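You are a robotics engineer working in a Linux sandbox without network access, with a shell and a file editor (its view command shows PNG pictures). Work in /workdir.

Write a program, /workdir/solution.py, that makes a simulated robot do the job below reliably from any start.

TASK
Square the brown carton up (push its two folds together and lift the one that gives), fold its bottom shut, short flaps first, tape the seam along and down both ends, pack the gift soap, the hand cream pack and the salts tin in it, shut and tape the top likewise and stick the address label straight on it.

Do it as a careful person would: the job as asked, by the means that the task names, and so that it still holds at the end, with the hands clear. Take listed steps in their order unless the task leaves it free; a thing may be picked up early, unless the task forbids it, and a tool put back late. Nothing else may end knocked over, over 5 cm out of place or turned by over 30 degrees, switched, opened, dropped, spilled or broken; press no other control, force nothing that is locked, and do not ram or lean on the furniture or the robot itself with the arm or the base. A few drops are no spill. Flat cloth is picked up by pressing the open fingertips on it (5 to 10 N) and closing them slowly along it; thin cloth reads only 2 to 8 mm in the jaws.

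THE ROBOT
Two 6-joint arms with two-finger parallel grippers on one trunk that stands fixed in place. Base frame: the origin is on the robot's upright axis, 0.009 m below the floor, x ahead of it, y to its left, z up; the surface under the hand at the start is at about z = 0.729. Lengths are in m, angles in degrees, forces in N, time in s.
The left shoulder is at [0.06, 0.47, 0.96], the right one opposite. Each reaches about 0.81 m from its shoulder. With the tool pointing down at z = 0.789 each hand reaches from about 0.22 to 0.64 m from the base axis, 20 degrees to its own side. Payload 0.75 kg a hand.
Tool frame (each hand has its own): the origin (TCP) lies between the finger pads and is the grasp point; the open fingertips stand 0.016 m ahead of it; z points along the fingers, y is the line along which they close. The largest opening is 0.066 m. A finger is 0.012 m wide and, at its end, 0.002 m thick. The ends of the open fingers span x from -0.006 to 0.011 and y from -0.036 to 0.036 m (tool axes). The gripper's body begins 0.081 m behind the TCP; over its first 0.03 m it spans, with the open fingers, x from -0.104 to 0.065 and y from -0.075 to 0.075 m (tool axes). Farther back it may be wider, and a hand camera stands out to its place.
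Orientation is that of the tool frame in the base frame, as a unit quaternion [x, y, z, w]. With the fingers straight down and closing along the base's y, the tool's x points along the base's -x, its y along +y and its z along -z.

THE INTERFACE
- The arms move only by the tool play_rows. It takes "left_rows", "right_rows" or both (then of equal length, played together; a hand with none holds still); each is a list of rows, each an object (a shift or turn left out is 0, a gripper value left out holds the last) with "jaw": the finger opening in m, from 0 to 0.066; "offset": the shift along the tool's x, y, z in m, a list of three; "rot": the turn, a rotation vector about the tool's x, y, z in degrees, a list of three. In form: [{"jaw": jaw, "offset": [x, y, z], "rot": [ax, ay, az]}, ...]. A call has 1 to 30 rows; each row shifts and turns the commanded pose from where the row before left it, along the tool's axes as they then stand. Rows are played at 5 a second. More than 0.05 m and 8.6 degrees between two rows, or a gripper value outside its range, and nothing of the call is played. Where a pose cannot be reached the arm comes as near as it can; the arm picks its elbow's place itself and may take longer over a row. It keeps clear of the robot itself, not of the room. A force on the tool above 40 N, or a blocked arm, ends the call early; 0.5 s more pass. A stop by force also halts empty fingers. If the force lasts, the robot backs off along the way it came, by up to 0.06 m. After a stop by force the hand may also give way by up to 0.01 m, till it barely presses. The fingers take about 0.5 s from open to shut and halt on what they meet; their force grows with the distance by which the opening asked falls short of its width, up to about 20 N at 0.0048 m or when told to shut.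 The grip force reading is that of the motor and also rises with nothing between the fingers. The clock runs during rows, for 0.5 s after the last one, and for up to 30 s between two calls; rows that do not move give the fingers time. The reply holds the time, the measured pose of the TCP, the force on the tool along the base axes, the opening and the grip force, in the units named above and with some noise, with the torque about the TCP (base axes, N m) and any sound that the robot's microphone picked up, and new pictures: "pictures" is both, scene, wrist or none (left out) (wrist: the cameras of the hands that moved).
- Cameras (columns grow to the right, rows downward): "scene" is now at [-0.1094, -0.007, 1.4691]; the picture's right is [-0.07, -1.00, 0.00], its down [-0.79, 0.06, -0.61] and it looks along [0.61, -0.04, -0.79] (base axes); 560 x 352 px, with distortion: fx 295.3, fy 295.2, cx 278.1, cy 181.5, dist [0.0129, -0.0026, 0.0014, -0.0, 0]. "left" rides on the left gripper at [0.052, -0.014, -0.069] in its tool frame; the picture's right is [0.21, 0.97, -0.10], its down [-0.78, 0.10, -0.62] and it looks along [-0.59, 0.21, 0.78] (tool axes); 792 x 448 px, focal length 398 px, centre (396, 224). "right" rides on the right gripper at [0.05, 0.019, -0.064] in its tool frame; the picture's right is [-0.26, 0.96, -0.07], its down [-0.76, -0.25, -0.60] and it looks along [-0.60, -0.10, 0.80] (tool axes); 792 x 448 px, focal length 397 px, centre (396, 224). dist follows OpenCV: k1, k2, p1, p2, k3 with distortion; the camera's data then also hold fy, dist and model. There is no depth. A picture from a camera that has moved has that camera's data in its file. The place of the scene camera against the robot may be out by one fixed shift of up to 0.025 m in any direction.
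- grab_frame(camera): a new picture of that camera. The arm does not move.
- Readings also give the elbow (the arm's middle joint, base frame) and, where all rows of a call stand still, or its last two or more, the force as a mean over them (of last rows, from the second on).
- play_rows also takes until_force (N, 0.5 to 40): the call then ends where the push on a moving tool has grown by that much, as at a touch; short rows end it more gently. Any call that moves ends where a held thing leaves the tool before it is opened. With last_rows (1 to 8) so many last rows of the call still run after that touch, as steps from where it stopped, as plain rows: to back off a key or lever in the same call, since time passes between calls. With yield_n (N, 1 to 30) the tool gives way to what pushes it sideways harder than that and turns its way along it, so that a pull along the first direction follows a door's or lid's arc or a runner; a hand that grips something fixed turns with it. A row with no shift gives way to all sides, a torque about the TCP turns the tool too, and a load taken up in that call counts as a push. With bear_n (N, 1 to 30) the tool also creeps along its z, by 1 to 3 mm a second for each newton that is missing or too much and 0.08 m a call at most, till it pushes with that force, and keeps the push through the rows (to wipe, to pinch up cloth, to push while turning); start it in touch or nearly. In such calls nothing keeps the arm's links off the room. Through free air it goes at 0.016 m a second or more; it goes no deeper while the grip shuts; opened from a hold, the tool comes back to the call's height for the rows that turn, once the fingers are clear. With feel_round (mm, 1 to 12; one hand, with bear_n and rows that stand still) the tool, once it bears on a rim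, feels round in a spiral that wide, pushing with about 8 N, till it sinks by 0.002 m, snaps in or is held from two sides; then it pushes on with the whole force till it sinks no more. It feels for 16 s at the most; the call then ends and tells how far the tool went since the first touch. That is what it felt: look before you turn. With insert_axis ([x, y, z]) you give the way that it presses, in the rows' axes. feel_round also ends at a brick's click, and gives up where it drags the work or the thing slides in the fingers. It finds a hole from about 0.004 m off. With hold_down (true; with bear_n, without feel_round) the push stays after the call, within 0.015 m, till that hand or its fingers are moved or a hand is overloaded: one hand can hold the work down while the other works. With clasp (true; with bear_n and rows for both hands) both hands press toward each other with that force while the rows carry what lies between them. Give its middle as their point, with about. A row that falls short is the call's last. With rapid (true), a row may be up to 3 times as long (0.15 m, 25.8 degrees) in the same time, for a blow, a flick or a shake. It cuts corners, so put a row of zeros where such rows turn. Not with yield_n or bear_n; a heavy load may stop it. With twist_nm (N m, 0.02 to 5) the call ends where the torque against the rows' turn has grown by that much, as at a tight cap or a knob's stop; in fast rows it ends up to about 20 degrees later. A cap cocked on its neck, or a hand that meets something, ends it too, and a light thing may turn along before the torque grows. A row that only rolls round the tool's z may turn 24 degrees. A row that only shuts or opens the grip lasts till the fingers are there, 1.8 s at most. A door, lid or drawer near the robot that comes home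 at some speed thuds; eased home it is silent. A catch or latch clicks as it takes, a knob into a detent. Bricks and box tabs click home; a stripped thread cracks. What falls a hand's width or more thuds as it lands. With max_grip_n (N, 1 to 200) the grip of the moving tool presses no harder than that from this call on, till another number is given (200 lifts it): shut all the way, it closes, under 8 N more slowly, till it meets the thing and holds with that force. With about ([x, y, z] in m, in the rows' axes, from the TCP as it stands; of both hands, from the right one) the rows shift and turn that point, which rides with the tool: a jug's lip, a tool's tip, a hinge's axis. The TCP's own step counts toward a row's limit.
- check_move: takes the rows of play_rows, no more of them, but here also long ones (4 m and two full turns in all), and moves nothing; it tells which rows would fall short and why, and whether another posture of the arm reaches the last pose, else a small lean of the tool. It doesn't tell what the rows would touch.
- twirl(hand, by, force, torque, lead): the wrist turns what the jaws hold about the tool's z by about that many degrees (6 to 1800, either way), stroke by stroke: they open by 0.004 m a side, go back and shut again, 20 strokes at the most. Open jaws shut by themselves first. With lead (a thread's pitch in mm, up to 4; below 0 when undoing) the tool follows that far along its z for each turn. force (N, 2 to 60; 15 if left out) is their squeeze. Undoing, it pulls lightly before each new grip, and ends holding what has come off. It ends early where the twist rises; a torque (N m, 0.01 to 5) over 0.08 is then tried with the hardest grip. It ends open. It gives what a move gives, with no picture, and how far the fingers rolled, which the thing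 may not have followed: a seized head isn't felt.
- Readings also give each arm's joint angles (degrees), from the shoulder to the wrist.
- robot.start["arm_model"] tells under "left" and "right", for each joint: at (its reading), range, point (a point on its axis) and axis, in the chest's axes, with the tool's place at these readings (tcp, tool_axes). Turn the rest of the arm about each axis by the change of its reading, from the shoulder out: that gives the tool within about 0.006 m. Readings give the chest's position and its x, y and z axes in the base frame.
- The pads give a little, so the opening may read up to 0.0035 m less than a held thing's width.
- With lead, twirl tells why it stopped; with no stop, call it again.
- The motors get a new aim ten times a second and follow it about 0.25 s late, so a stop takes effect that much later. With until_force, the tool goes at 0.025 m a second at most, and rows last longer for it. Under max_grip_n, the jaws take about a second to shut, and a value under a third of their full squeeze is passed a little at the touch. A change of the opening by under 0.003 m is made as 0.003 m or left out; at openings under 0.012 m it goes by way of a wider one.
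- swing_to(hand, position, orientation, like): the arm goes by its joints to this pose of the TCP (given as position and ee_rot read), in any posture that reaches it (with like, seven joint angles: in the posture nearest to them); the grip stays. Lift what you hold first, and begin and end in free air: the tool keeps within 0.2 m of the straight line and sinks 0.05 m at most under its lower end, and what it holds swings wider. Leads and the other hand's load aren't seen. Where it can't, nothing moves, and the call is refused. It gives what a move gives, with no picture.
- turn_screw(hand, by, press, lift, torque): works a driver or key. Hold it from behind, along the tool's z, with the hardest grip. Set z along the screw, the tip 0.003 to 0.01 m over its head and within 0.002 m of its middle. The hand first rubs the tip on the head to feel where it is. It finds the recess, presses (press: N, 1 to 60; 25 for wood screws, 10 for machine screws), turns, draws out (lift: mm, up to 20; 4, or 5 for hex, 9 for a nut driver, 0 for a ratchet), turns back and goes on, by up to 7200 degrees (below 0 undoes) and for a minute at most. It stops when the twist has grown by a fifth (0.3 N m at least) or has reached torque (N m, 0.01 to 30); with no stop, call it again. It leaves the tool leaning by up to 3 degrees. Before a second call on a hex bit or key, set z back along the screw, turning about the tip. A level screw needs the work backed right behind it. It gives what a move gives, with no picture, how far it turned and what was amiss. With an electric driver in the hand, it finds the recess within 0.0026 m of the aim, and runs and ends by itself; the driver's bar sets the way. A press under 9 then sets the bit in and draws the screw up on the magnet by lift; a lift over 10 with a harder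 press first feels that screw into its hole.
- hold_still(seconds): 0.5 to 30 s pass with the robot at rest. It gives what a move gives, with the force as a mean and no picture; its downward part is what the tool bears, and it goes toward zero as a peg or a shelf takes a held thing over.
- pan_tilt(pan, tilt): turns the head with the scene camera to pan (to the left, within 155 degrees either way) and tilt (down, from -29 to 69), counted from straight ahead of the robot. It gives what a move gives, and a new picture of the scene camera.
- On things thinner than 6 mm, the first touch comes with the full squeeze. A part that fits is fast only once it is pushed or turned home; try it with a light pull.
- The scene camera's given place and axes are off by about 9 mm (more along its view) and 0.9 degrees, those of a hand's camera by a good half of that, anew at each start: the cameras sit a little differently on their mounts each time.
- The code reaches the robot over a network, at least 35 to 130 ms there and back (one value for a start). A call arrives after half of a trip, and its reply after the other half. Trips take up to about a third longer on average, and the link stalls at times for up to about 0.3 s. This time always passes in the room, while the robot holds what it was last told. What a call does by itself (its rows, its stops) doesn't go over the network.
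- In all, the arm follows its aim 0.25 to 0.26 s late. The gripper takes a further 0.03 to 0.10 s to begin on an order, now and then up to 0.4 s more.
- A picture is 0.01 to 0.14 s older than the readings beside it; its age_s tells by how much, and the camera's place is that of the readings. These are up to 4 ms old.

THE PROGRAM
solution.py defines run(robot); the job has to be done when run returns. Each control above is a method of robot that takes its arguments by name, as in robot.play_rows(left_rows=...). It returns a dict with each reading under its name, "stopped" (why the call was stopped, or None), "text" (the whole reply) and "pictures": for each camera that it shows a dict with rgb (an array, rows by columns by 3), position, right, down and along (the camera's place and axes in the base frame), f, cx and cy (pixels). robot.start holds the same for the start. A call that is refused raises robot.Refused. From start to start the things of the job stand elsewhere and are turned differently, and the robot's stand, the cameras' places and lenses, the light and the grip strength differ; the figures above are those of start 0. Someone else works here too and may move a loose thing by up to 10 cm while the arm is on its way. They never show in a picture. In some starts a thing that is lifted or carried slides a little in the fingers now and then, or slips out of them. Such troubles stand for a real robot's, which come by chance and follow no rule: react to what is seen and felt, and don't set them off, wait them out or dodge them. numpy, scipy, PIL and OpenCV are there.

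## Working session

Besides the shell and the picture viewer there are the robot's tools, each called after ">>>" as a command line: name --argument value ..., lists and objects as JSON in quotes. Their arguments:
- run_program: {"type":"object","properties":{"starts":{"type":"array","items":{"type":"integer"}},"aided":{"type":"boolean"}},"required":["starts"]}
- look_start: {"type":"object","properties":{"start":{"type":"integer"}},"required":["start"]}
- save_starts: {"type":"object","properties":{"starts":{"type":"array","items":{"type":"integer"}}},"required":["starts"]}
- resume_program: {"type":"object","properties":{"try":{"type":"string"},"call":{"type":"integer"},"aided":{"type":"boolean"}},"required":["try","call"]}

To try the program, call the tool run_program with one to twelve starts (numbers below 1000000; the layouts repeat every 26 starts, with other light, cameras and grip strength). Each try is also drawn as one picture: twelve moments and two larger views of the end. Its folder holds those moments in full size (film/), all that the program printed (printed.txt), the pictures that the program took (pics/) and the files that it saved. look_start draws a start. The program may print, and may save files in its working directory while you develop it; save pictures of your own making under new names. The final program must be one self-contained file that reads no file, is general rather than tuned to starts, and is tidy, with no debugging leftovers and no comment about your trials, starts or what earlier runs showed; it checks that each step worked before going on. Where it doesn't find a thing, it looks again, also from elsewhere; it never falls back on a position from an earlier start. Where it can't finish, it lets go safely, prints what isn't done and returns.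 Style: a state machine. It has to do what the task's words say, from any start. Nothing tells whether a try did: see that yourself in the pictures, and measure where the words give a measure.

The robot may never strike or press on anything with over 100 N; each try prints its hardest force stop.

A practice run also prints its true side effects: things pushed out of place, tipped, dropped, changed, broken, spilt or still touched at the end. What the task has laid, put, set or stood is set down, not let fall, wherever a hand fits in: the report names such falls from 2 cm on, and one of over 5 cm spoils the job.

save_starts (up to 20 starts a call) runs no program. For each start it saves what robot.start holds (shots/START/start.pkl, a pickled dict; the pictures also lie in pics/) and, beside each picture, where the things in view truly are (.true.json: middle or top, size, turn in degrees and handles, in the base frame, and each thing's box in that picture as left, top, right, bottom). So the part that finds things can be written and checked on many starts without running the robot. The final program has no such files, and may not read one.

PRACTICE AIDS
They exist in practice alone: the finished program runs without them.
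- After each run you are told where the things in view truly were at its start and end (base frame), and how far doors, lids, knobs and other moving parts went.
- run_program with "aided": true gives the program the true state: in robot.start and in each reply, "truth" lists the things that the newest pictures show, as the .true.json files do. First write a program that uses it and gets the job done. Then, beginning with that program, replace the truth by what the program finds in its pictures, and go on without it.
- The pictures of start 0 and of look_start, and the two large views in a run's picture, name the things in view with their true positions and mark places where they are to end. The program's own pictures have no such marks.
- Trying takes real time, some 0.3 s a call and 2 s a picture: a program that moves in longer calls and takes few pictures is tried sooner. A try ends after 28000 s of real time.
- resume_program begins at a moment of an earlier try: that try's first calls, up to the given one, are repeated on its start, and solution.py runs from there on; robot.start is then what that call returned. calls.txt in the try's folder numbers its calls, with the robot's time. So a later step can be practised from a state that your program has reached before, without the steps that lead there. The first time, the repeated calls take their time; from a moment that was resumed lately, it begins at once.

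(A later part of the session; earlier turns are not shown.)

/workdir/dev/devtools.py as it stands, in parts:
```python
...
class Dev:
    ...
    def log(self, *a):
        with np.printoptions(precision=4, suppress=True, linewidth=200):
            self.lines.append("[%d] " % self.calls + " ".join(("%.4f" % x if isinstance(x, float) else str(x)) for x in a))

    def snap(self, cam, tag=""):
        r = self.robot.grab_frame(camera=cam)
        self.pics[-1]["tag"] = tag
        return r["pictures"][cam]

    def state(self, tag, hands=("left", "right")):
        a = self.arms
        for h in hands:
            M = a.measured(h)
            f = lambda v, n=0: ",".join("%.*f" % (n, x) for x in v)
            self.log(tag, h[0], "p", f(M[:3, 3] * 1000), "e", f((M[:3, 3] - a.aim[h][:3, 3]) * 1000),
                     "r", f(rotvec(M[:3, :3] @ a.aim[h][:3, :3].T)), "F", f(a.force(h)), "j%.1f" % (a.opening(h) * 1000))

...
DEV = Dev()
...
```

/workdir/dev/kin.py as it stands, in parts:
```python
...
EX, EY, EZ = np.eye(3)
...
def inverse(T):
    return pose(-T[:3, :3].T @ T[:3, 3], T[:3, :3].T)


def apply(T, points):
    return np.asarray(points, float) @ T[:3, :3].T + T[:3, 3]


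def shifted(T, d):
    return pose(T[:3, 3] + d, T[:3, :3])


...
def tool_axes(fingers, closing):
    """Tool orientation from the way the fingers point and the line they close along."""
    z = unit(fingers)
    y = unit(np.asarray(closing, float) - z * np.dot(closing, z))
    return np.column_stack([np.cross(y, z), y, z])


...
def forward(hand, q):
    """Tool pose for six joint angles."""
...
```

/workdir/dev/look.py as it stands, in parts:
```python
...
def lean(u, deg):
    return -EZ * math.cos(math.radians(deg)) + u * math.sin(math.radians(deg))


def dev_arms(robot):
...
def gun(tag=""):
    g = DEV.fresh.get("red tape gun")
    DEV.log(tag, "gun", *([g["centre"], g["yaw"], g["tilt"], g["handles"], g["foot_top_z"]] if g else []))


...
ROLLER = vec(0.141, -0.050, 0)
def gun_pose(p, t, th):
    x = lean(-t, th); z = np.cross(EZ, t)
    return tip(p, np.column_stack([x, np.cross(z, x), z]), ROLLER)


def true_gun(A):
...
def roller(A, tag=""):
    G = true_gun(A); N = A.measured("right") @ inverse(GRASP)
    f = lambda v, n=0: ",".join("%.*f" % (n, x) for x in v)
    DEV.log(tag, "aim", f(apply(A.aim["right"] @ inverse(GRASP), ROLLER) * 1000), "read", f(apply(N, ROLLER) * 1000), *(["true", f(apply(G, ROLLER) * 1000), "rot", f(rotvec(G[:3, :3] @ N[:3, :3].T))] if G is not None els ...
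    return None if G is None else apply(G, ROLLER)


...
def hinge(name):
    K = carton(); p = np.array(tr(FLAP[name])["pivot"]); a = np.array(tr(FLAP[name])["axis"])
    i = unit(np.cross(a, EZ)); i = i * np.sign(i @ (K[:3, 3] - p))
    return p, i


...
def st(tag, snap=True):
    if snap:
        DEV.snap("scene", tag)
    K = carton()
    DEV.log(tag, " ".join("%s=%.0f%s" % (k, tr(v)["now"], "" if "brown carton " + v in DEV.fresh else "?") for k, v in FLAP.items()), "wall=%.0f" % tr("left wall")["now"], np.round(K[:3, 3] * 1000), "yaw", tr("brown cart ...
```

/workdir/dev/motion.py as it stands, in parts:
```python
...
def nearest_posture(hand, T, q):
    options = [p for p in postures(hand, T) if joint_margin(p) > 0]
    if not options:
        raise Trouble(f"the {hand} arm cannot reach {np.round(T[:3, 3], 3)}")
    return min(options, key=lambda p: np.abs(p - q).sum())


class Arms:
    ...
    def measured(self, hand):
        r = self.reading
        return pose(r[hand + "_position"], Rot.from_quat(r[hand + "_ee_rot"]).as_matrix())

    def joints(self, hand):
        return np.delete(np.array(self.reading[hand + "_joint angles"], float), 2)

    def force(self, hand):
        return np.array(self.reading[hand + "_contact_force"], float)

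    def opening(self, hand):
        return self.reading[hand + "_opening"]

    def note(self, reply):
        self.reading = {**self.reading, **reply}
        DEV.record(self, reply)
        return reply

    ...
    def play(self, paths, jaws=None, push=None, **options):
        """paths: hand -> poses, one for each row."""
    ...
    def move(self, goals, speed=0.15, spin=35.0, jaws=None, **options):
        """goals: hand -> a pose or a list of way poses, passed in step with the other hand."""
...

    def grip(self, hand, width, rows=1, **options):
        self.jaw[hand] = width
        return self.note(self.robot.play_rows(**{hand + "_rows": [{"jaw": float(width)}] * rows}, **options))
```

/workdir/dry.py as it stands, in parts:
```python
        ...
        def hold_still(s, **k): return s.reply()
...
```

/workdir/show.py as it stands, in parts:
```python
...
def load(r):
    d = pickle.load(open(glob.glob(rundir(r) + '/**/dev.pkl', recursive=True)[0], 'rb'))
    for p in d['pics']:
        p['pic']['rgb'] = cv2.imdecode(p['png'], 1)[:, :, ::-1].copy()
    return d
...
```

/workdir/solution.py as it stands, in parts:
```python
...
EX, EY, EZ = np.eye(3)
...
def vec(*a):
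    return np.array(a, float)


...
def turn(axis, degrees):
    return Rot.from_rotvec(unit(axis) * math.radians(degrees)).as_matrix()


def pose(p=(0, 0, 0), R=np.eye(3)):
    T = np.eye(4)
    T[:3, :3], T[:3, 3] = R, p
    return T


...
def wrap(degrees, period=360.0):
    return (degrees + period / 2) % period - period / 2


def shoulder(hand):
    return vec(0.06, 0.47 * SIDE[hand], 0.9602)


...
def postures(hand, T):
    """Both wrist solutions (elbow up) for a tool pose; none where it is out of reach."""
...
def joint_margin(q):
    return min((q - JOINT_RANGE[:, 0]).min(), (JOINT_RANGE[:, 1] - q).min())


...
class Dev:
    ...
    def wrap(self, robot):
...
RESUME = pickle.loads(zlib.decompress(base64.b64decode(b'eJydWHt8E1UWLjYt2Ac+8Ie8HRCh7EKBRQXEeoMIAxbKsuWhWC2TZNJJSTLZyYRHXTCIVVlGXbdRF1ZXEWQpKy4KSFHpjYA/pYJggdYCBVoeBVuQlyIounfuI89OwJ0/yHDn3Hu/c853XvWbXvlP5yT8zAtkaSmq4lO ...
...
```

View /workdir/tmp/a.png

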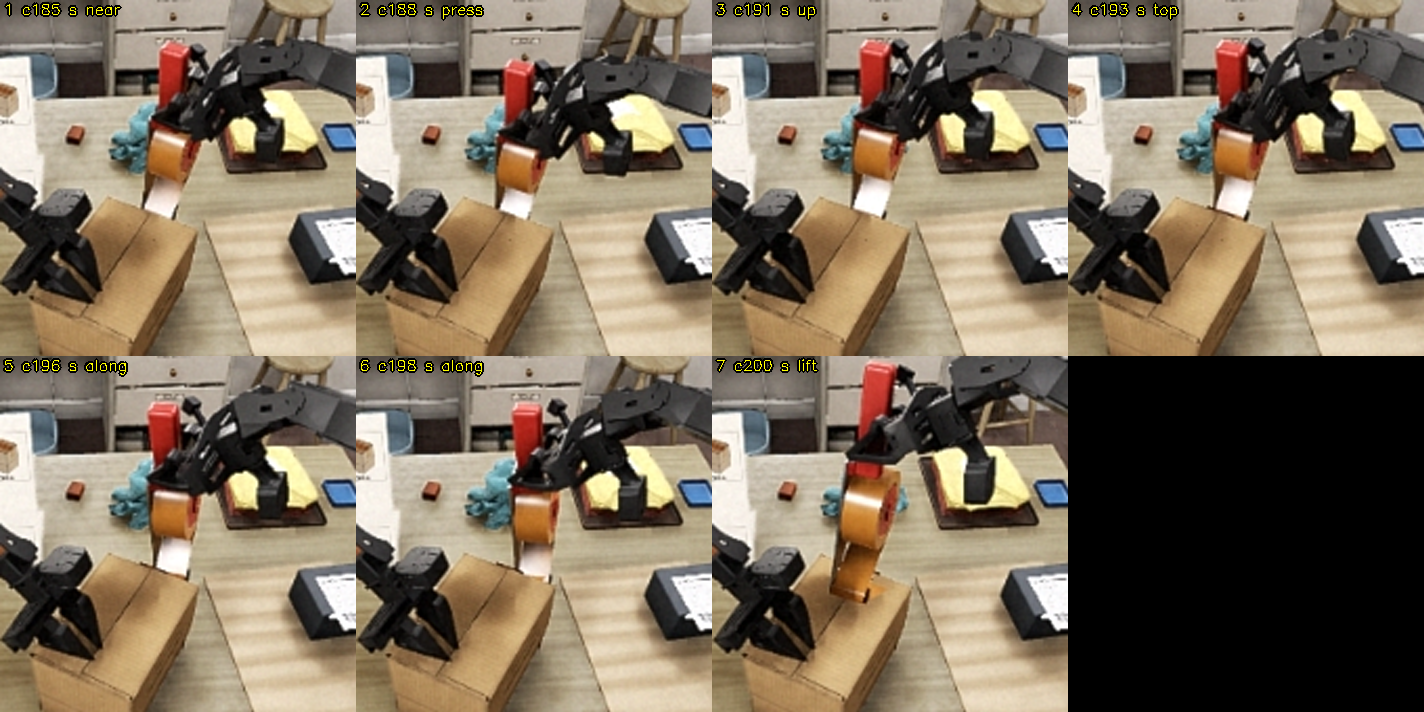

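```bash
cd /workdir
cat > dev/x.py <<'EOF'


def experiment(robot):
    global GRASP
    A = dev_arms(robot)
    c, u, t, GRASP = RESUME["mark"]
    at = lambda s, h, th: gun_pose(c + s * t + h * EZ, t, th) @ GRASP
    def rl(tag):
        st(tag); G = true_gun(A)
        if G is not None:
            DEV.log("   s,u,h", np.round(np.array([t, u, EZ]) @ (apply(G, ROLLER) - c) * 1000), "F", np.round(np.array([t, u, EZ]) @ A.force("right")), A.opening("right"))
    A.move({"right": at(-0.126, 0.022, 8)}, speed=0.02, push={"right": 6 * EZ + 2 * t}); rl("up")
    A.move({"right": at(-0.1, 0.02, 8)}, speed=0.02, push={"right": 4 * EZ + 3 * t}); rl("over")
    A.move({"right": at(-0.095, 0.0123, 8)}, speed=0.015, push={"right": -3 * EZ + 3 * t}); rl("top")
    A.move({"right": at(-0.03, 0.0123, 5)}, speed=0.03); rl("along")
    A.move({"left": shifted(A.aim["left"], 0.04 * EZ)}, speed=0.03, push={"left": 0 * EZ}); st("lifted")
    A.move({"left": [shifted(A.aim["left"], 0.075 * u - 0.04 * t)]}, speed=0.06)
    A.move({"left": shifted(A.aim["left"], -0.04 * EZ)}, speed=0.03, push={"left": -10 * EZ}); st("aside")
    A.move({"right": at(0.1, 0.0123, 55)}, speed=0.03); rl("end")
    A.move({"right": [at(0.12, 0.012, 57), at(0.127, -0.005, 58)]}, speed=0.02, push={"right": 1 * EZ + 1 * t}); rl("edge")
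    A.move({"right": at(0.124, -0.012, 58)}, speed=0.01, push={"right": 1 * EZ - 4 * t}); rl("wall")
    A.move({"right": at(0.124, -0.06, 58)}, speed=0.02); rl("down")
    for th in (45, 35, 25):
        A.move({"right": at(0.124, -0.06, th)}, spin=15); rl("tilt%d" % th)
    A.move({"right": at(0.15, -0.06, 25)}, speed=0.03, push={"right": 3.5 * EZ}); rl("off")
EOF
./mk.py -r 39 191 x
```

```text
dry: 1 jumps [204] JUMP right [ 57.9472   6.0518  89.3868  -2.3676  34.1132 174.892 ] [ 59.1427   6.0002  89.7162 174.7702 -33.8698  -2.7647]
```

```bash
cd /workdir && cat > tmp/k4.py <<'EOF'
import sys; sys.path.insert(0,'/workdir')
from solution import *
def stroke(c, yaw, GR, th0=5, th1=52):
    t = -turn(EZ, yaw) @ EX
    pts = [(-0.14,-0.05,th0),(-0.124,0.02,th0)]+[(s,0.012,th) for s,th in zip(np.linspace(-0.1,0.11,8),np.linspace(th0,th1,8))]+[(0.125,-0.02,th1),(0.125,-0.055,th1),(0.125,-0.055,35),(0.15,-0.055,20)]
    best=None
    for b in (0,1):
        q=None; m=99; reach=0; qs=[]
        for s,h,th in pts:
            T=gun_pose(c+s*t+h*EZ,t,th)@GR
            P=postures('right',T)
            if not P: return None
            reach=max(reach,np.linalg.norm(T[:3,3]-0.2*T[:3,2]-shoulder('right')))
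            if q is None: q=P[b]
            else:
                p=min(P,key=lambda p:np.abs(wrap(p-q)).sum()); q=q+wrap(p-q)
            m=min(m,joint_margin(q)); qs.append(q)
        if best is None or m>best[0]: best=(m,reach,min(abs(q[4]) for q in qs),qs)
    return best
if __name__=='__main__':
  for name,GR in (('a',GRASP),('b',GRASP@pose(R=turn(EZ,180)))):
    for z in (0.90,0.825):
        print(name,z)
        for x,y in ((0.36,0),(0.40,0),(0.44,0),(0.40,-0.06),(0.40,0.06)):
            print(x,y,' | '.join('%4d:%s'%(yaw,'%4.0f %.2f %2.0f'%r[:3] if r else '   -        ') for yaw in (-45,-30,-15,0,15,30) for r in [stroke(vec(x,y,z),yaw,GR)]))
EOF
python3 tmp/k4.py
```

```text
a 0.9
0.36 0  -45:   -         |  -30: -50 0.54 31 |  -15: -59 0.55 27 |    0: -71 0.60 14 |   15:   -         |   30:   -        
0.4 0  -45:   -         |  -30: -47 0.54 34 |  -15: -59 0.58 24 |    0:   -         |   15:   -         |   30:   -        
0.44 0  -45:   -         |  -30: -45 0.57 36 |  -15:   -         |    0:   -         |   15:   -         |   30:   -        
0.4 -0.06  -45: -56 0.57 24 |  -30: -56 0.51 30 |  -15: -66 0.56 20 |    0:-130 0.60 10 |   15:   -         |   30:   -        
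0.4 0.06  -45:   -         |  -30: -37 0.59 38 |  -15:   -         |    0:   -         |   15:   -         |   30:   -        
a 0.825
0.36 0  -45:   -         |  -30: -65 0.52 21 |  -15: -74 0.52 15 |    0:  25 0.57  2 |   15:   -         |   30:   -        
0.4 0  -45:   -         |  -30: -61 0.52 22 |  -15: -75 0.55 15 |    0:  14 0.60  3 |   15:   -         |   30:   -        
0.44 0  -45:   -         |  -30: -59 0.54 23 |  -15: -76 0.58 12 |    0:   -         |   15:   -         |   30:   -        
0.4 -0.06  -45: -69 0.55 12 |  -30: -72 0.48 17 |  -15: -84 0.52 11 |    0:  25 0.57  4 |   15:   -         |   30:   -        
0.4 0.06  -45:   -         |  -30: -49 0.58 27 |  -15: -63 0.59 20 |    0:   -         |   15:   -         |   30:   -        
b 0.9
0.36 0  -45:   -         |  -30:  31 0.54 31 |  -15:  41 0.55 27 |    0:  26 0.60 14 |   15:   -         |   30:   -        
0.4 0  -45:   -         |  -30:  32 0.54 34 |  -15:  33 0.58 24 |    0:   -         |   15:   -         |   30:   -        
0.44 0  -45:   -         |  -30:  32 0.57 36 |  -15:   -         |    0:   -         |   15:   -         |   30:   -        
0.4 -0.06  -45:  24 0.57 24 |  -30:  43 0.51 30 |  -15:  40 0.56 20 |    0:  20 0.60 10 |   15:   -         |   30:   -        
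0.4 0.06  -45:   -         |  -30:  16 0.59 38 |  -15:   -         |    0:   -         |   15:   -         |   30:   -        
b 0.825
0.36 0  -45:   -         |  -30:  24 0.52 21 |  -15:  37 0.52 15 |    0:  25 0.57  2 |   15:   -         |   30:   -        
0.4 0  -45:   -         |  -30:  25 0.52 22 |  -15:  30 0.55 15 |    0:  14 0.60  3 |   15:   -         |   30:   -        
0.44 0  -45:   -         |  -30:  25 0.54 23 |  -15:  21 0.58 12 |    0:   -         |   15:   -         |   30:   -        
0.4 -0.06  -45:  18 0.55 12 |  -30:  35 0.48 17 |  -15:  37 0.52 11 |    0:  25 0.57  4 |   15:   -         |   30:   -        
0.4 0.06  -45:   -         |  -30:  11 0.58 27 |  -15:  21 0.59 20 |    0:   -         |   15:   -         |   30:   -        
```

```bash
cd /workdir && cat > tmp/k5.py <<'EOF'
from k4 import *
import json,glob
def truth(s):
    T={}
    for f in glob.glob('/workdir/shots/%d/pics/*.true.json'%s):
        d=json.load(open(f))
        for t in (d if isinstance(d,list) else d.get('things',d)): T[t['name']]=t
    return T
if __name__=='__main__':
  GB=GRASP@pose(R=turn(EZ,180))
  print(np.round(np.array(stroke(vec(.38,-.03,.9),-22,GB)[3])[[0,1,9,11,13]]))
  for s in range(26):
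    g=truth(s).get('red tape gun')
    if not g: print(s,None); continue
    T=pose(g['centre'],turn(EZ,g['yaw']))@GB
    print(s,g['centre'][:2],g['yaw'],np.round(postures('right',T)[0]))
EOF
cd tmp; python3 k5.py
```

```text
[[ 32.  24.  77.  38.  41. -59.]
 [ 34.  21.  68.  31.  50. -48.]
 [ 96.  18.  92. -75.  56.  40.]
 [ 97.  24.  96. -81.  56.  53.]
 [ 82.  10. 100. -50.  31.  39.]]
0 None
1 None
2 [0.428, -0.358] 1.0 [  24.   25.  147. -152.   33.   -6.]
3 [0.416, -0.268] 6.0 [  41.   27.  140. -133.   30.  -15.]
4 [0.482, -0.222] -3.0 [ 43.  35. 119. -99.  28. -42.]
5 None
6 [0.453, -0.273] 4.0 [  36.   29.  134. -131.   27.  -20.]
7 [0.524, -0.295] 4.0 [  26.   34.  123. -136.   20.  -25.]
8 [0.435, -0.294] -7.0 [  40.   29.  136. -115.   32.  -21.]
9 [0.51, -0.265] -2.0 [  34.   35.  121. -112.   24.  -37.]
10 None
11 [0.459, -0.251] 10.0 [  36.   31.  132. -139.   25.  -18.]
12 [0.467, -0.335] -5.0 [  29.   30.  136. -133.   29.  -16.]
13 None
14 None
15 None
16 [0.399, -0.277] -5.0 [  48.   28.  140. -113.   34.  -18.]
17 [0.455, -0.255] 3.0 [  39.   31.  131. -124.   27.  -23.]
18 [0.49, -0.297] -4.0 [  32.   30.  128. -118.   26.  -30.]
19 [0.431, -0.274] 9.0 [  36.   26.  139. -142.   28.  -14.]
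20 [0.467, -0.304] 3.0 [  30.   31.  135. -141.   28.  -14.]
21 [0.46, -0.27] -1.0 [  38.   29.  131. -117.   27.  -28.]
22 [0.465, -0.308] 5.0 [  28.   31.  136. -147.   28.  -11.]
23 [0.368, -0.315] -9.0 [  49.   28.  148. -117.   38.   -6.]
24 [0.458, -0.332] -6.0 [  31.   29.  137. -129.   30.  -17.]
25 [0.446, -0.302] -7.0 [  38.   29.  135. -117.   30.  -22.]
```

```bash
cd /workdir && python3 - <<'EOF'
s=open('dev/motion.py').read()
s=s.replace('''    def grip(self,''','''    def glide(self, hand, T, like=None, pace=5.0, **options):
        """Goes to a pose by the joints, in the posture nearest to like."""
        q = nearest_posture(hand, self.aim[hand], self.joints(hand))
        goal = nearest_posture(hand, T, vec(0, 0, 90, 0, 120, 0) if like is None else like)
        count = math.ceil(np.linalg.norm(goal - q) / pace) + 1
        return self.play({hand: [forward(hand, p) for p in np.linspace(q, goal, count + 1)[1:]]}, **options)

    def grip(self,''')
open('dev/motion.py','w').write(s)
EOF
cd tmp; cat > k6.py <<'EOF'
from k4 import *
GB=GRASP@pose(R=turn(EZ,180))
T=shifted(pose([0.431, -0.274, 0.764], turn(EZ, 9))@GB,0.15*EZ)
for dz in (0,0.05,0.1,0.15): print(np.round(postures('right',shifted(T,(dz-0.15)*EZ))[0]))
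t=vec(-0.8756,0.4831,0)
q0=postures('right',T)[0]; q1=postures('right',gun_pose(vec(0.42,-0.22,0.95),t,20)@GB)[0]
for q in np.linspace(q0,q1,8):
    G=forward('right',q)@inverse(GB); print(np.round(q),np.round(G[:3,0],2),np.round(G[:3,2],2),np.round(apply(G,ROLLER),3))
EOF
python3 k6.py
```

```text
[  36.   26.  139. -142.   28.  -14.]
[  36.   15.  140. -125.   21.  -32.]
[ 36.   5. 139. -93.  17. -66.]
[  36.   -4.  136.  -58.   20. -102.]
[  36.   -4.  136.  -58.   20. -102.] [0.99 0.16 0.  ] [-0. -0.  1.] [ 0.578 -0.301  0.914]
[ 36.  -6. 133. -48.  22. -94.] [ 1.   -0.09 -0.02] [-0.   -0.23  0.97] [ 0.581 -0.338  0.929]
[ 36.  -7. 129. -38.  24. -85.] [ 0.94 -0.31 -0.11] [-0.05 -0.46  0.89] [ 0.57  -0.363  0.932]
[ 35.  -9. 125. -27.  26. -77.] [ 0.85 -0.46 -0.26] [-0.12 -0.65  0.75] [ 0.55  -0.37   0.926]
[ 35. -11. 121. -17.  29. -68.] [ 0.73 -0.52 -0.45] [-0.21 -0.79  0.58] [ 0.523 -0.358  0.919]
[ 35. -13. 117.  -7.  31. -60.] [ 0.59 -0.48 -0.65] [-0.3  -0.87  0.38] [ 0.491 -0.327  0.916]
[ 35. -14. 113.   4.  33. -51.] [ 0.44 -0.36 -0.82] [-0.4  -0.9   0.18] [ 0.457 -0.279  0.925]
[ 35. -16. 109.  14.  35. -43.] [ 0.3  -0.17 -0.94] [-0.48 -0.88 -0.  ] [ 0.42 -0.22  0.95]
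```

```bash
cd /workdir && cp dev/x.py dev/x_stroke.py && cat > dev/x.py <<'EOF'


def experiment(robot):
    global GRASP
    A = dev_arms(robot)
    st("begin")
    GRASP = pose((-0.036, -0.018, -0.006), tool_axes(lean(EX, 38), -EY))
    L, R = hinge("L"), hinge("R"); c = (L[0] + R[0]) / 2 + 0.002 * EZ; u = R[1]; t = np.cross(EZ, u)
    G = pose([0.431, -0.274, 0.764], turn(EZ, 9))
    T = G @ GRASP
    A.move({"right": shifted(A.aim["right"], vec(0.08, -0.1, 0))})
    A.glide("right", shifted(T, 0.15 * EZ))
    A.move({"right": shifted(T, 0.05 * EZ)}, speed=0.08)
    A.move({"right": T}, speed=0.04); DEV.state("at", ["right"]); DEV.snap("right"); gun()
    A.grip("right", 0.0, 3); DEV.state("grip", ["right"]); st("grip"); gun()
    A.move({"right": shifted(T, 0.03 * EZ)}, speed=0.05, push={"right": 3.5 * EZ}); st("lift"); gun()
    A.move({"right": shifted(T, 0.15 * EZ)}, speed=0.06); DEV.snap("right"); gun()
    A.glide("right", gun_pose(vec(0.45, -0.2, 0.95), t, 15) @ GRASP); st("gun"); roller(A); DEV.snap("right")
    DEV.marks = {DEV.calls: (c, u, t, inverse(true_gun(A)) @ A.measured("right"))}
EOF
./mk.py -r 37 176 x | tail -3
```

```text
dry: 0 jumps
```

>>> resume_program --try "runs/037_start19" --call 176 --aided true

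```text
start 19: the program ran to its end; ended at 301 s after 16 calls; force stops 0; side effects: parcel gun is still touched; parcel back bottom is still touched; parcel front bottom is still touched; picture: runs/040_start19/film.png
truly, at the start (base frame, m): brown carton middle [0.35, 0.069, 0.729], turned -87.0 degrees; gift soap middle [0.319, 0.418, 0.749], turned 69.0 degrees; brown carton inside top [0.306, 0.066, 0.806], turned -87.0 degrees; hand cream pack middle [0.413, 0.371, 0.75], turned 53.0 degrees; salts tin middle [0.483, 0.356, 0.754], turned -176.0 degrees; address label middle [0.461, -0.417, 0.811], turned -81.0 degrees; brown carton back wall middle [0.359, -0.081, 0.738], turned to 178.0 degrees (shut 90.0, open 0.0); order tray middle [0.399, 0.384, 0.733], turned -110.0 degrees; brown carton left wall middle [0.348, 0.104, 0.736], turned to 2.0 degrees (shut 90.0, open 0.0); brown carton back bottom flap middle [0.27, -0.086, 0.738], turned to 0.0 degrees (shut 90.0, open 0.0); brown carton back top flap middle [0.448, -0.075, 0.738], turned to 0.0 degrees (shut 90.0, open 0.0); brown carton front bottom flap middle [0.261, 0.064, 0.729], turned to 0.0 degrees (shut 90.0, open 0.0); brown carton front top flap middle [0.439, 0.074, 0.729], turned to 0.0 degrees (shut 90.0, open 0.0); brown carton left bottom flap middle [0.263, 0.099, 0.736], turned to 0.0 degrees (shut 90.0, open 0.0); brown carton left top flap middle [0.433, 0.109, 0.736], turned to 0.0 degrees (shut 90.0, open 0.0); red tape gun middle [0.431, -0.274, 0.764], turned 9.0 degrees
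truly, at the end (base frame, m): brown carton middle [0.382, 0.053, 0.854], turned 152.0 degrees; gift soap middle [0.321, 0.418, 0.749], turned 69.0 degrees; brown carton inside top [0.345, -0.015, 0.898], turned 152.0 degrees; hand cream pack middle [0.416, 0.371, 0.75], turned 54.0 degrees; salts tin middle [0.485, 0.356, 0.754], turned -176.0 degrees; address label middle [0.461, -0.417, 0.811], turned -81.0 degrees; brown carton right bottom flap middle [0.283, 0.02, 0.9], turned to 90.4 degrees (shut 90.0, open 0.0); red tape gun middle [0.464, -0.196, 1.086], turned 4.0 degrees; brown carton right wall middle [0.249, 0.037, 0.854], turned to 92.1 degrees (shut 90.0, open 0.0); brown carton front bottom flap middle [0.363, 0.019, 0.905], turned to 89.6 degrees (shut 90.0, open 0.0); brown carton back bottom flap middle [0.332, -0.052, 0.904], turned to 90.4 degrees (shut 90.0, open 0.0); brown carton back wall middle [0.314, -0.085, 0.854], turned to 87.9 degrees (shut 90.0, open 0.0); brown carton left bottom flap middle [0.412, -0.053, 0.9], turned to 90.1 degrees (shut 90.0, open 0.0); brown carton right top flap middle [0.249, 0.037, 0.769], turned to 0.0 degrees (shut 90.0, open 0.0); brown carton back top flap middle [0.316, -0.081, 0.765], turned to 6.4 degrees (shut 90.0, open 0.0); label feeder middle [0.487, -0.412, 0.773], turned -81.0 degrees
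truly, parts that move: brown carton back wall turns from 90 (shut) to 0 (open) degrees: 178 at the start, 87.9 to 178 on the way, 87.9 at the end; brown carton left wall turns from 90 (shut) to 0 (open) degrees: 2 at the start, 2 to 92.1 on the way, 92.1 at the end; brown carton back bottom flap turns from 90 (shut) to 0 (open) degrees: 0 at the start, 0 to 90.4 on the way, 90.4 at the end; brown carton back top flap turns from 90 (shut) to 0 (open) degrees: 0 at the start, -2.5 to 6.4 on the way, 6.4 at the end; brown carton front bottom flap turns from 90 (shut) to 0 (open) degrees: 0 at the start, 0 to 89.7 on the way, 89.6 at the end; brown carton front top flap turns from 90 (shut) to 0 (open) degrees: 0 at the start, 0 to 0 on the way, 0 at the end; brown carton left bottom flap turns from 90 (shut) to 0 (open) degrees: 0 at the start, 0 to 90.1 on the way, 90.1 at the end; brown carton left top flap turns from 90 (shut) to 0 (open) degrees: 0 at the start, 0 to 0 on the way, 0 at the end
```

```bash
cd /workdir && ./lg; ./show.py l 2 3 4 5 6 7 -c 3 -s 0.55 --crop 260,70,540,260
```

```text
[177] begin near=90 far=90 L=90 R=90 wall=92 [348. -16. 854.] yaw 152.0000 tilt 90
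[182] at r p 398,-298,759 e -1,-0,1 r -0,-0,0 F -4,-3,7 j65.8
[183]  gun [0.431, -0.274, 0.764] 9.0000 0 [[0.341, -0.307, 0.764]] [0.735, 0.793]
[184] grip r p 398,-299,758 e 0,-1,0 r 0,-0,-0 F -4,-5,6 j22.1
[185] grip near=90 far=90 L=90 R=90 wall=92 [348. -16. 854.] yaw 152.0000 tilt 90
[185]  gun [0.428, -0.261, 0.764] 11.0000 0 [[0.34, -0.297, 0.764]] [0.735, 0.793]
[187] lift near=90 far=90 L=90 R=90 wall=92 [348. -16. 854.] yaw 152.0000 tilt 90
[187]  gun [0.427, -0.258, 0.785] 14.0000 9 [[0.342, -0.298, 0.8]] [0.731, 0.839]
[189]  gun [0.437, -0.26, 0.907] 13.0000 11 [[0.352, -0.297, 0.925]] [0.847, 0.967]
[191] gun near=90 far=90 L=90 R=90 wall=92 [348. -16. 854.] yaw 152.0000 tilt 90
[191]  aim 450,-200,950 read 447,-197,945 true 469,-171,939 rot 8,-8,5 F 3,3,-11 j21.8
```

View /workdir/tmp/a.png

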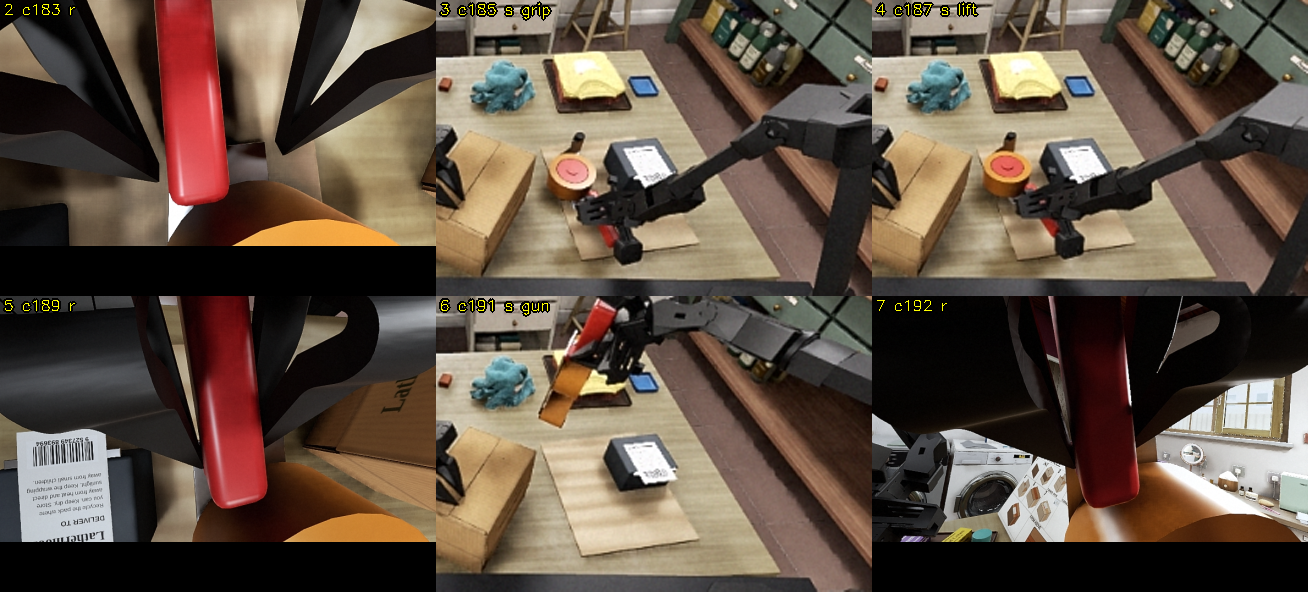

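```bash
cd /workdir
python3 - <<'EOF'
s=open('dev/x_stroke.py').read()
s=s.replace('''    A.move({"right": at(-0.126''','''    A.move({"right": [at(-0.15, 0.04, 10), at(-0.145, -0.04, 8)]}, speed=0.08); rl("near")
    A.move({"right": at(-0.124, -0.04, 8)}, speed=0.03)
    A.play({"right": [A.aim["right"]] * 8}, push={"right": 3.5 * EZ + 5 * t}); rl("press")
    A.move({"right": at(-0.124, -0.005, 8)}, speed=0.02, push={"right": 6 * EZ + 5 * t}); rl("rise")
    A.move({"right": at(-0.126''')
open('dev/x.py','w').write(s); open('dev/x_stroke.py','w').write(s)
EOF
./mk.py -r 40 192 x | tail -3
```

```text
dry: 0 jumps
```

>>> resume_program --try "runs/040_start19" --call 192 --aided true

```text
start 19: the program ran to its end; ended at 351 s after 37 calls; force stops 0; side effects: parcel gun is still touched; parcel front bottom is still touched; picture: runs/041_start19/film.png
truly, at the start (base frame, m): brown carton middle [0.35, 0.069, 0.729], turned -87.0 degrees; gift soap middle [0.319, 0.418, 0.749], turned 69.0 degrees; brown carton inside top [0.306, 0.066, 0.806], turned -87.0 degrees; hand cream pack middle [0.413, 0.371, 0.75], turned 53.0 degrees; salts tin middle [0.483, 0.356, 0.754], turned -176.0 degrees; address label middle [0.461, -0.417, 0.811], turned -81.0 degrees; brown carton back wall middle [0.359, -0.081, 0.738], turned to 178.0 degrees (shut 90.0, open 0.0); order tray middle [0.399, 0.384, 0.733], turned -110.0 degrees; brown carton left wall middle [0.348, 0.104, 0.736], turned to 2.0 degrees (shut 90.0, open 0.0); brown carton back bottom flap middle [0.27, -0.086, 0.738], turned to 0.0 degrees (shut 90.0, open 0.0); brown carton back top flap middle [0.448, -0.075, 0.738], turned to 0.0 degrees (shut 90.0, open 0.0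); brown carton front bottom flap middle [0.261, 0.064, 0.729], turned to 0.0 degrees (shut 90.0, open 0.0); brown carton front top flap middle [0.439, 0.074, 0.729], turned to 0.0 degrees (shut 90.0, open 0.0); brown carton left bottom flap middle [0.263, 0.099, 0.736], turned to 0.0 degrees (shut 90.0, open 0.0); brown carton left top flap middle [0.433, 0.109, 0.736], turned to 0.0 degrees (shut 90.0, open 0.0); red tape gun middle [0.431, -0.274, 0.764], turned 9.0 degrees
truly, at the end (base frame, m): gift soap middle [0.321, 0.418, 0.749], turned 69.0 degrees; brown carton inside top [0.348, -0.01, 0.898], turned 152.0 degrees; hand cream pack middle [0.416, 0.371, 0.75], turned 54.0 degrees; salts tin middle [0.485, 0.356, 0.754], turned -176.0 degrees; address label middle [0.461, -0.417, 0.811], turned -81.0 degrees; brown carton front bottom flap middle [0.366, 0.024, 0.904], turned to 90.3 degrees (shut 90.0, open 0.0); red tape gun middle [0.2, 0.068, 1.002], turned -24.0 degrees; brown carton right bottom flap middle [0.286, 0.025, 0.901], turned to 90.0 degrees (shut 90.0, open 0.0); brown carton back bottom flap middle [0.335, -0.047, 0.904], turned to 90.3 degrees (shut 90.0, open 0.0); brown carton back wall middle [0.316, -0.08, 0.854], turned to 87.9 degrees (shut 90.0, open 0.0); brown carton back top flap middle [0.317, -0.079, 0.765], turned to 2.2 degrees (shut 90.0, open 0.0); order tray middle [0.402, 0.384, 0.733], turned -110.0 degrees; carton leaflet middle [0.671, 0.348, 0.86], turned -86.0 degrees
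truly, parts that move: brown carton back wall turns from 90 (shut) to 0 (open) degrees: 178 at the start, 87.9 to 178 on the way, 87.9 at the end; brown carton left wall turns from 90 (shut) to 0 (open) degrees: 2 at the start, 2 to 2 on the way, 2 at the end; brown carton back bottom flap turns from 90 (shut) to 0 (open) degrees: 0 at the start, 0 to 90.4 on the way, 90.3 at the end; brown carton back top flap turns from 90 (shut) to 0 (open) degrees: 0 at the start, 0 to 6.7 on the way, 2.2 at the end; brown carton front bottom flap turns from 90 (shut) to 0 (open) degrees: 0 at the start, 0 to 90.3 on the way, 90.3 at the end; brown carton front top flap turns from 90 (shut) to 0 (open) degrees: 0 at the start, 0 to 0 on the way, 0 at the end; brown carton left bottom flap turns from 90 (shut) to 0 (open) degrees: 0 at the start, 0 to 90.1 on the way, 90.1 at the end; brown carton left top flap turns from 90 (shut) to 0 (open) degrees: 0 at the start, -0.1 to 0 on the way, -0.1 at the end
```

```bash
cd /workdir && ./lg | sed 's/near=90?* far=90?* //;s/.0000//'; ./show.py l 6 7 8 9 10 11 13 14 15 16 17 -c 4 -s 0.45 --crop 200,90,400,270
```

```text
[194] near L=90 R=90 wall=92 [348. -16. 854.] yaw 152 tilt 90
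[194]    s,u,h [-145.    3.  -36.] F [0. 1. 2.] 0.0218
[197] press L=90 R=90 wall=92 [348. -16. 854.] yaw 152 tilt 90
[197]    s,u,h [-125.    4.  -45.] F [-8. 14. -4.] 0.0218
[199] rise L=90 R=90 wall=92 [348. -16. 854.] yaw 152 tilt 90
[199]    s,u,h [-123.    7.   -7.] F [ -4.   4. -12.] 0.0218
[201] up L=90 R=90 wall=92 [348. -16. 854.] yaw 152 tilt 90
[201]    s,u,h [-118.    7.   24.] F [  5. -12. -14.] 0.0218
[203] over L=90 R=90 wall=92 [348. -16. 854.] yaw 152 tilt 90
[203]    s,u,h [-85.   7.  17.] F [-7. 23.  4.] 0.0218
[204] NOTE heard rip
[205] top L=90 R=90 wall=92 [348. -16. 854.] yaw 152 tilt 90
[205]    s,u,h [-84.   5.  12.] F [-6. 16.  9.] 0.0218
[206] NOTE heard rip
[207] along L=90 R=90 wall=92 [348. -16. 853.] yaw 152 tilt 90
[207]    s,u,h [-19.   6.  12.] F [-4. 15. 10.] 0.0218
[209] lifted L=90 R=90 wall=92 [349. -15. 854.] yaw 152 tilt 90
[212] aside L=90 R=90 wall=92 [349. -15. 854.] yaw 152 tilt 90
[213] NOTE heard rip, rip, rip, rip
[214] NOTE heard rip
[215] end L=90 R=90 wall=92 [349. -14. 854.] yaw 152 tilt 90
[215]    s,u,h [127.  -4.   6.] F [-13. -16.  -7.] 0.0218
[217] edge L=90 R=90 wall=92 [349. -14. 854.] yaw 152 tilt 90
[217]    s,u,h [145.   2.   0.] F [-13. -14.  -5.] 0.0218
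[219] wall L=90 R=90 wall=92 [349. -14. 854.] yaw 152 tilt 90
[219]    s,u,h [127.   7. -10.] F [12. 12. -3.] 0.0218
[221] down L=90 R=90 wall=92 [349. -14. 854.] yaw 152 tilt 90
[221]    s,u,h [129.   6. -57.] F [2. 2. 1.] 0.0218
[223] tilt45 L=90 R=90 wall=92 [349. -14. 854.] yaw 152 tilt 90
[223]    s,u,h [127.   7. -64.] F [14. 19. -7.] 0.0218
[225] tilt35 L=90 R=90 wall=92 [349. -14. 854.] yaw 152 tilt 90
[225]    s,u,h [133.   6. -59.] F [15. 18. -4.] 0.0218
[227] tilt25 L=90 R=90 wall=92 [349. -14. 854.] yaw 152 tilt 90
[227]    s,u,h [144.   8. -56.] F [14. 17. -0.] 0.0218
[229] off L=90 R=90 wall=92 [349. -14. 854.] yaw 152 tilt 90
[229]    s,u,h [161.   7. -53.] F [ -8. -16.  -7.] 0.0218
```

View /workdir/tmp/a.png

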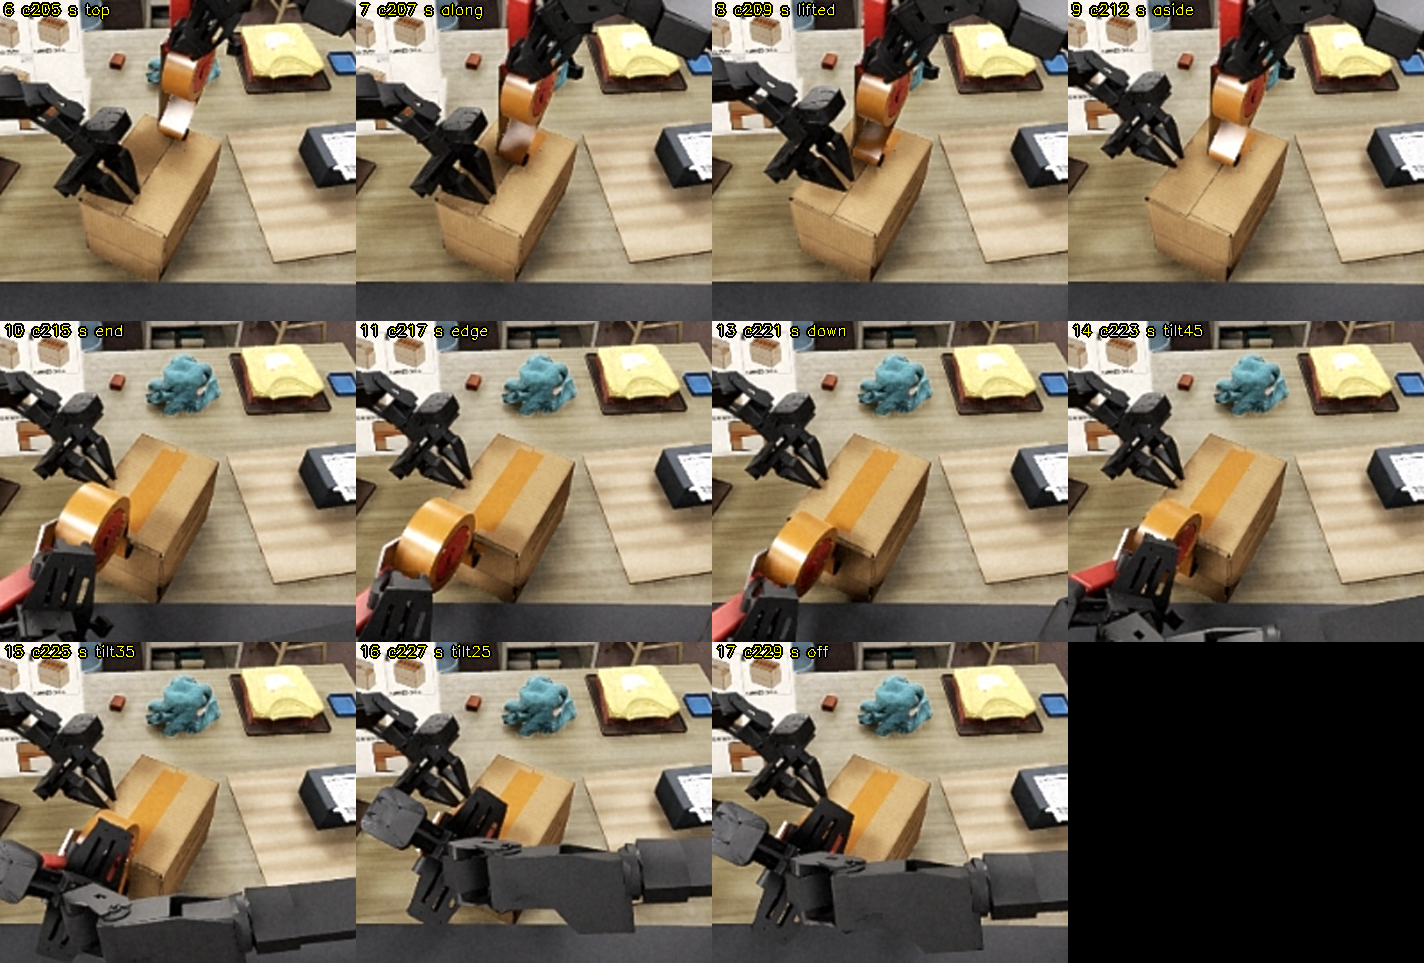

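```bash
cd /workdir && cat > dev/x.py <<'EOF'


def experiment(robot):
    global GRASP
    A = dev_arms(robot)
    c, u, t, GRASP = RESUME["mark"]
    at = lambda s, h, th, y=0: gun_pose(c + s * t + h * EZ + y * u, t, th) @ GRASP
    DEV.snap("right")
    A.move({"right": at(0.15, -0.02, 40, -0.03)}, speed=0.04); st("a"); DEV.snap("right")
    A.move({"right": at(0.14, 0.03, 40, -0.14)}, speed=0.04); st("b")
    A.move({"right": at(0.0, 0.05, 20, -0.22)}, speed=0.06); st("c")
    A.move({"left": shifted(A.aim["left"], 0.04 * EZ)}, speed=0.03, push={"left": 0 * EZ})
    A.note(robot.hold_still(seconds=10)); st("d")
EOF
./mk.py -r 41 229 x | tail -3; python3 - <<'EOF'
import show
d=show.load(41)
for r in d['rec']:
    if r['call'] in (204,213,214): print(r['call'],[l for l in r['reply']['text'].split('\n') if not l.startswith(('left_','right_','chest','head ','truth'))][:6])
EOF
```

```text
dry: 0 jumps
204 ['time_s: 316.7', "right joints allow a turn about the tool's z of: [190.0, -150.0]", 'heard: rip']
213 ['time_s: 332.5', "right joints allow a turn about the tool's z of: [140.0, -200.0]", 'heard: rip, rip, rip, rip']
214 ['time_s: 336.7', "right joints allow a turn about the tool's z of: [140.0, -200.0]", 'heard: rip']
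```

>>> resume_program --try "runs/041_start19" --call 229 --aided true

```text
start 19: the program ran to its end; ended at 375 s after 11 calls; force stops 0; side effects: parcel gun is still touched; picture: runs/042_start19/film.png
truly, at the start (base frame, m): brown carton middle [0.35, 0.069, 0.729], turned -87.0 degrees; gift soap middle [0.319, 0.418, 0.749], turned 69.0 degrees; brown carton inside top [0.306, 0.066, 0.806], turned -87.0 degrees; hand cream pack middle [0.413, 0.371, 0.75], turned 53.0 degrees; salts tin middle [0.483, 0.356, 0.754], turned -176.0 degrees; address label middle [0.461, -0.417, 0.811], turned -81.0 degrees; brown carton back wall middle [0.359, -0.081, 0.738], turned to 178.0 degrees (shut 90.0, open 0.0); order tray middle [0.399, 0.384, 0.733], turned -110.0 degrees; brown carton left wall middle [0.348, 0.104, 0.736], turned to 2.0 degrees (shut 90.0, open 0.0); brown carton back bottom flap middle [0.27, -0.086, 0.738], turned to 0.0 degrees (shut 90.0, open 0.0); brown carton back top flap middle [0.448, -0.075, 0.738], turned to 0.0 degrees (shut 90.0, open 0.0); brown carton front bottom flap middle [0.261, 0.064, 0.729], turned to 0.0 degrees (shut 90.0, open 0.0); brown carton front top flap middle [0.439, 0.074, 0.729], turned to 0.0 degrees (shut 90.0, open 0.0); brown carton left bottom flap middle [0.263, 0.099, 0.736], turned to 0.0 degrees (shut 90.0, open 0.0); brown carton left top flap middle [0.433, 0.109, 0.736], turned to 0.0 degrees (shut 90.0, open 0.0); red tape gun middle [0.431, -0.274, 0.764], turned 9.0 degrees
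truly, at the end (base frame, m): brown carton middle [0.384, 0.058, 0.854], turned 152.0 degrees; gift soap middle [0.321, 0.418, 0.749], turned 69.0 degrees; brown carton inside top [0.348, -0.01, 0.898], turned 152.0 degrees; hand cream pack middle [0.416, 0.371, 0.75], turned 54.0 degrees; salts tin middle [0.485, 0.356, 0.754], turned -176.0 degrees; brown carton front bottom flap middle [0.366, 0.024, 0.904], turned to 90.3 degrees (shut 90.0, open 0.0); red tape gun middle [0.244, -0.204, 1.111], turned -25.0 degrees; brown carton right bottom flap middle [0.286, 0.025, 0.901], turned to 90.0 degrees (shut 90.0, open 0.0); brown carton back bottom flap middle [0.335, -0.047, 0.904], turned to 90.3 degrees (shut 90.0, open 0.0); brown carton right wall middle [0.252, 0.042, 0.854], turned to 92.1 degrees (shut 90.0, open 0.0); brown carton back wall middle [0.316, -0.08, 0.854], turned to 87.9 degrees (shut 90.0, open 0.0); brown carton right top flap middle [0.252, 0.042, 0.769], turned to 0.0 degrees (shut 90.0, open 0.0); brown carton back top flap middle [0.317, -0.079, 0.765], turned to 2.1 degrees (shut 90.0, open 0.0); order tray middle [0.402, 0.384, 0.733], turned -110.0 degrees; carton leaflet middle [0.671, 0.348, 0.86], turned -86.0 degrees
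truly, parts that move: brown carton back wall turns from 90 (shut) to 0 (open) degrees: 178 at the start, 87.9 to 178 on the way, 87.9 at the end; brown carton left wall turns from 90 (shut) to 0 (open) degrees: 2 at the start, 2 to 2 on the way, 2 at the end; brown carton back bottom flap turns from 90 (shut) to 0 (open) degrees: 0 at the start, 0 to 90.4 on the way, 90.3 at the end; brown carton back top flap turns from 90 (shut) to 0 (open) degrees: 0 at the start, 0 to 6.7 on the way, 2.1 at the end; brown carton front bottom flap turns from 90 (shut) to 0 (open) degrees: 0 at the start, 0 to 90.3 on the way, 90.3 at the end; brown carton front top flap turns from 90 (shut) to 0 (open) degrees: 0 at the start, 0 to 0 on the way, 0 at the end; brown carton left bottom flap turns from 90 (shut) to 0 (open) degrees: 0 at the start, 0 to 0 on the way, 0 at the end; brown carton left top flap turns from 90 (shut) to 0 (open) degrees: 0 at the start, 0 to 0 on the way, 0 at the end
```

```bash
cd /workdir && ./lg | sed 's/near=90?* far=90?* //;s/.0000//'; ./show.py l -c 3 -s 0.5 --crop 220,110,400,260
```

```text
[232] a L=90 R=90 wall=92 [349. -14. 854.] yaw 152 tilt 90
[234] NOTE heard snap
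[235] b L=90 R=90 wall=92 [349. -14. 854.] yaw 152 tilt 90
[237] c L=90 R=90 wall=92 [349. -14. 854.] yaw 152 tilt 90
[240] d L=90 R=90 wall=92 [349. -14. 854.] yaw 152 tilt 90
```

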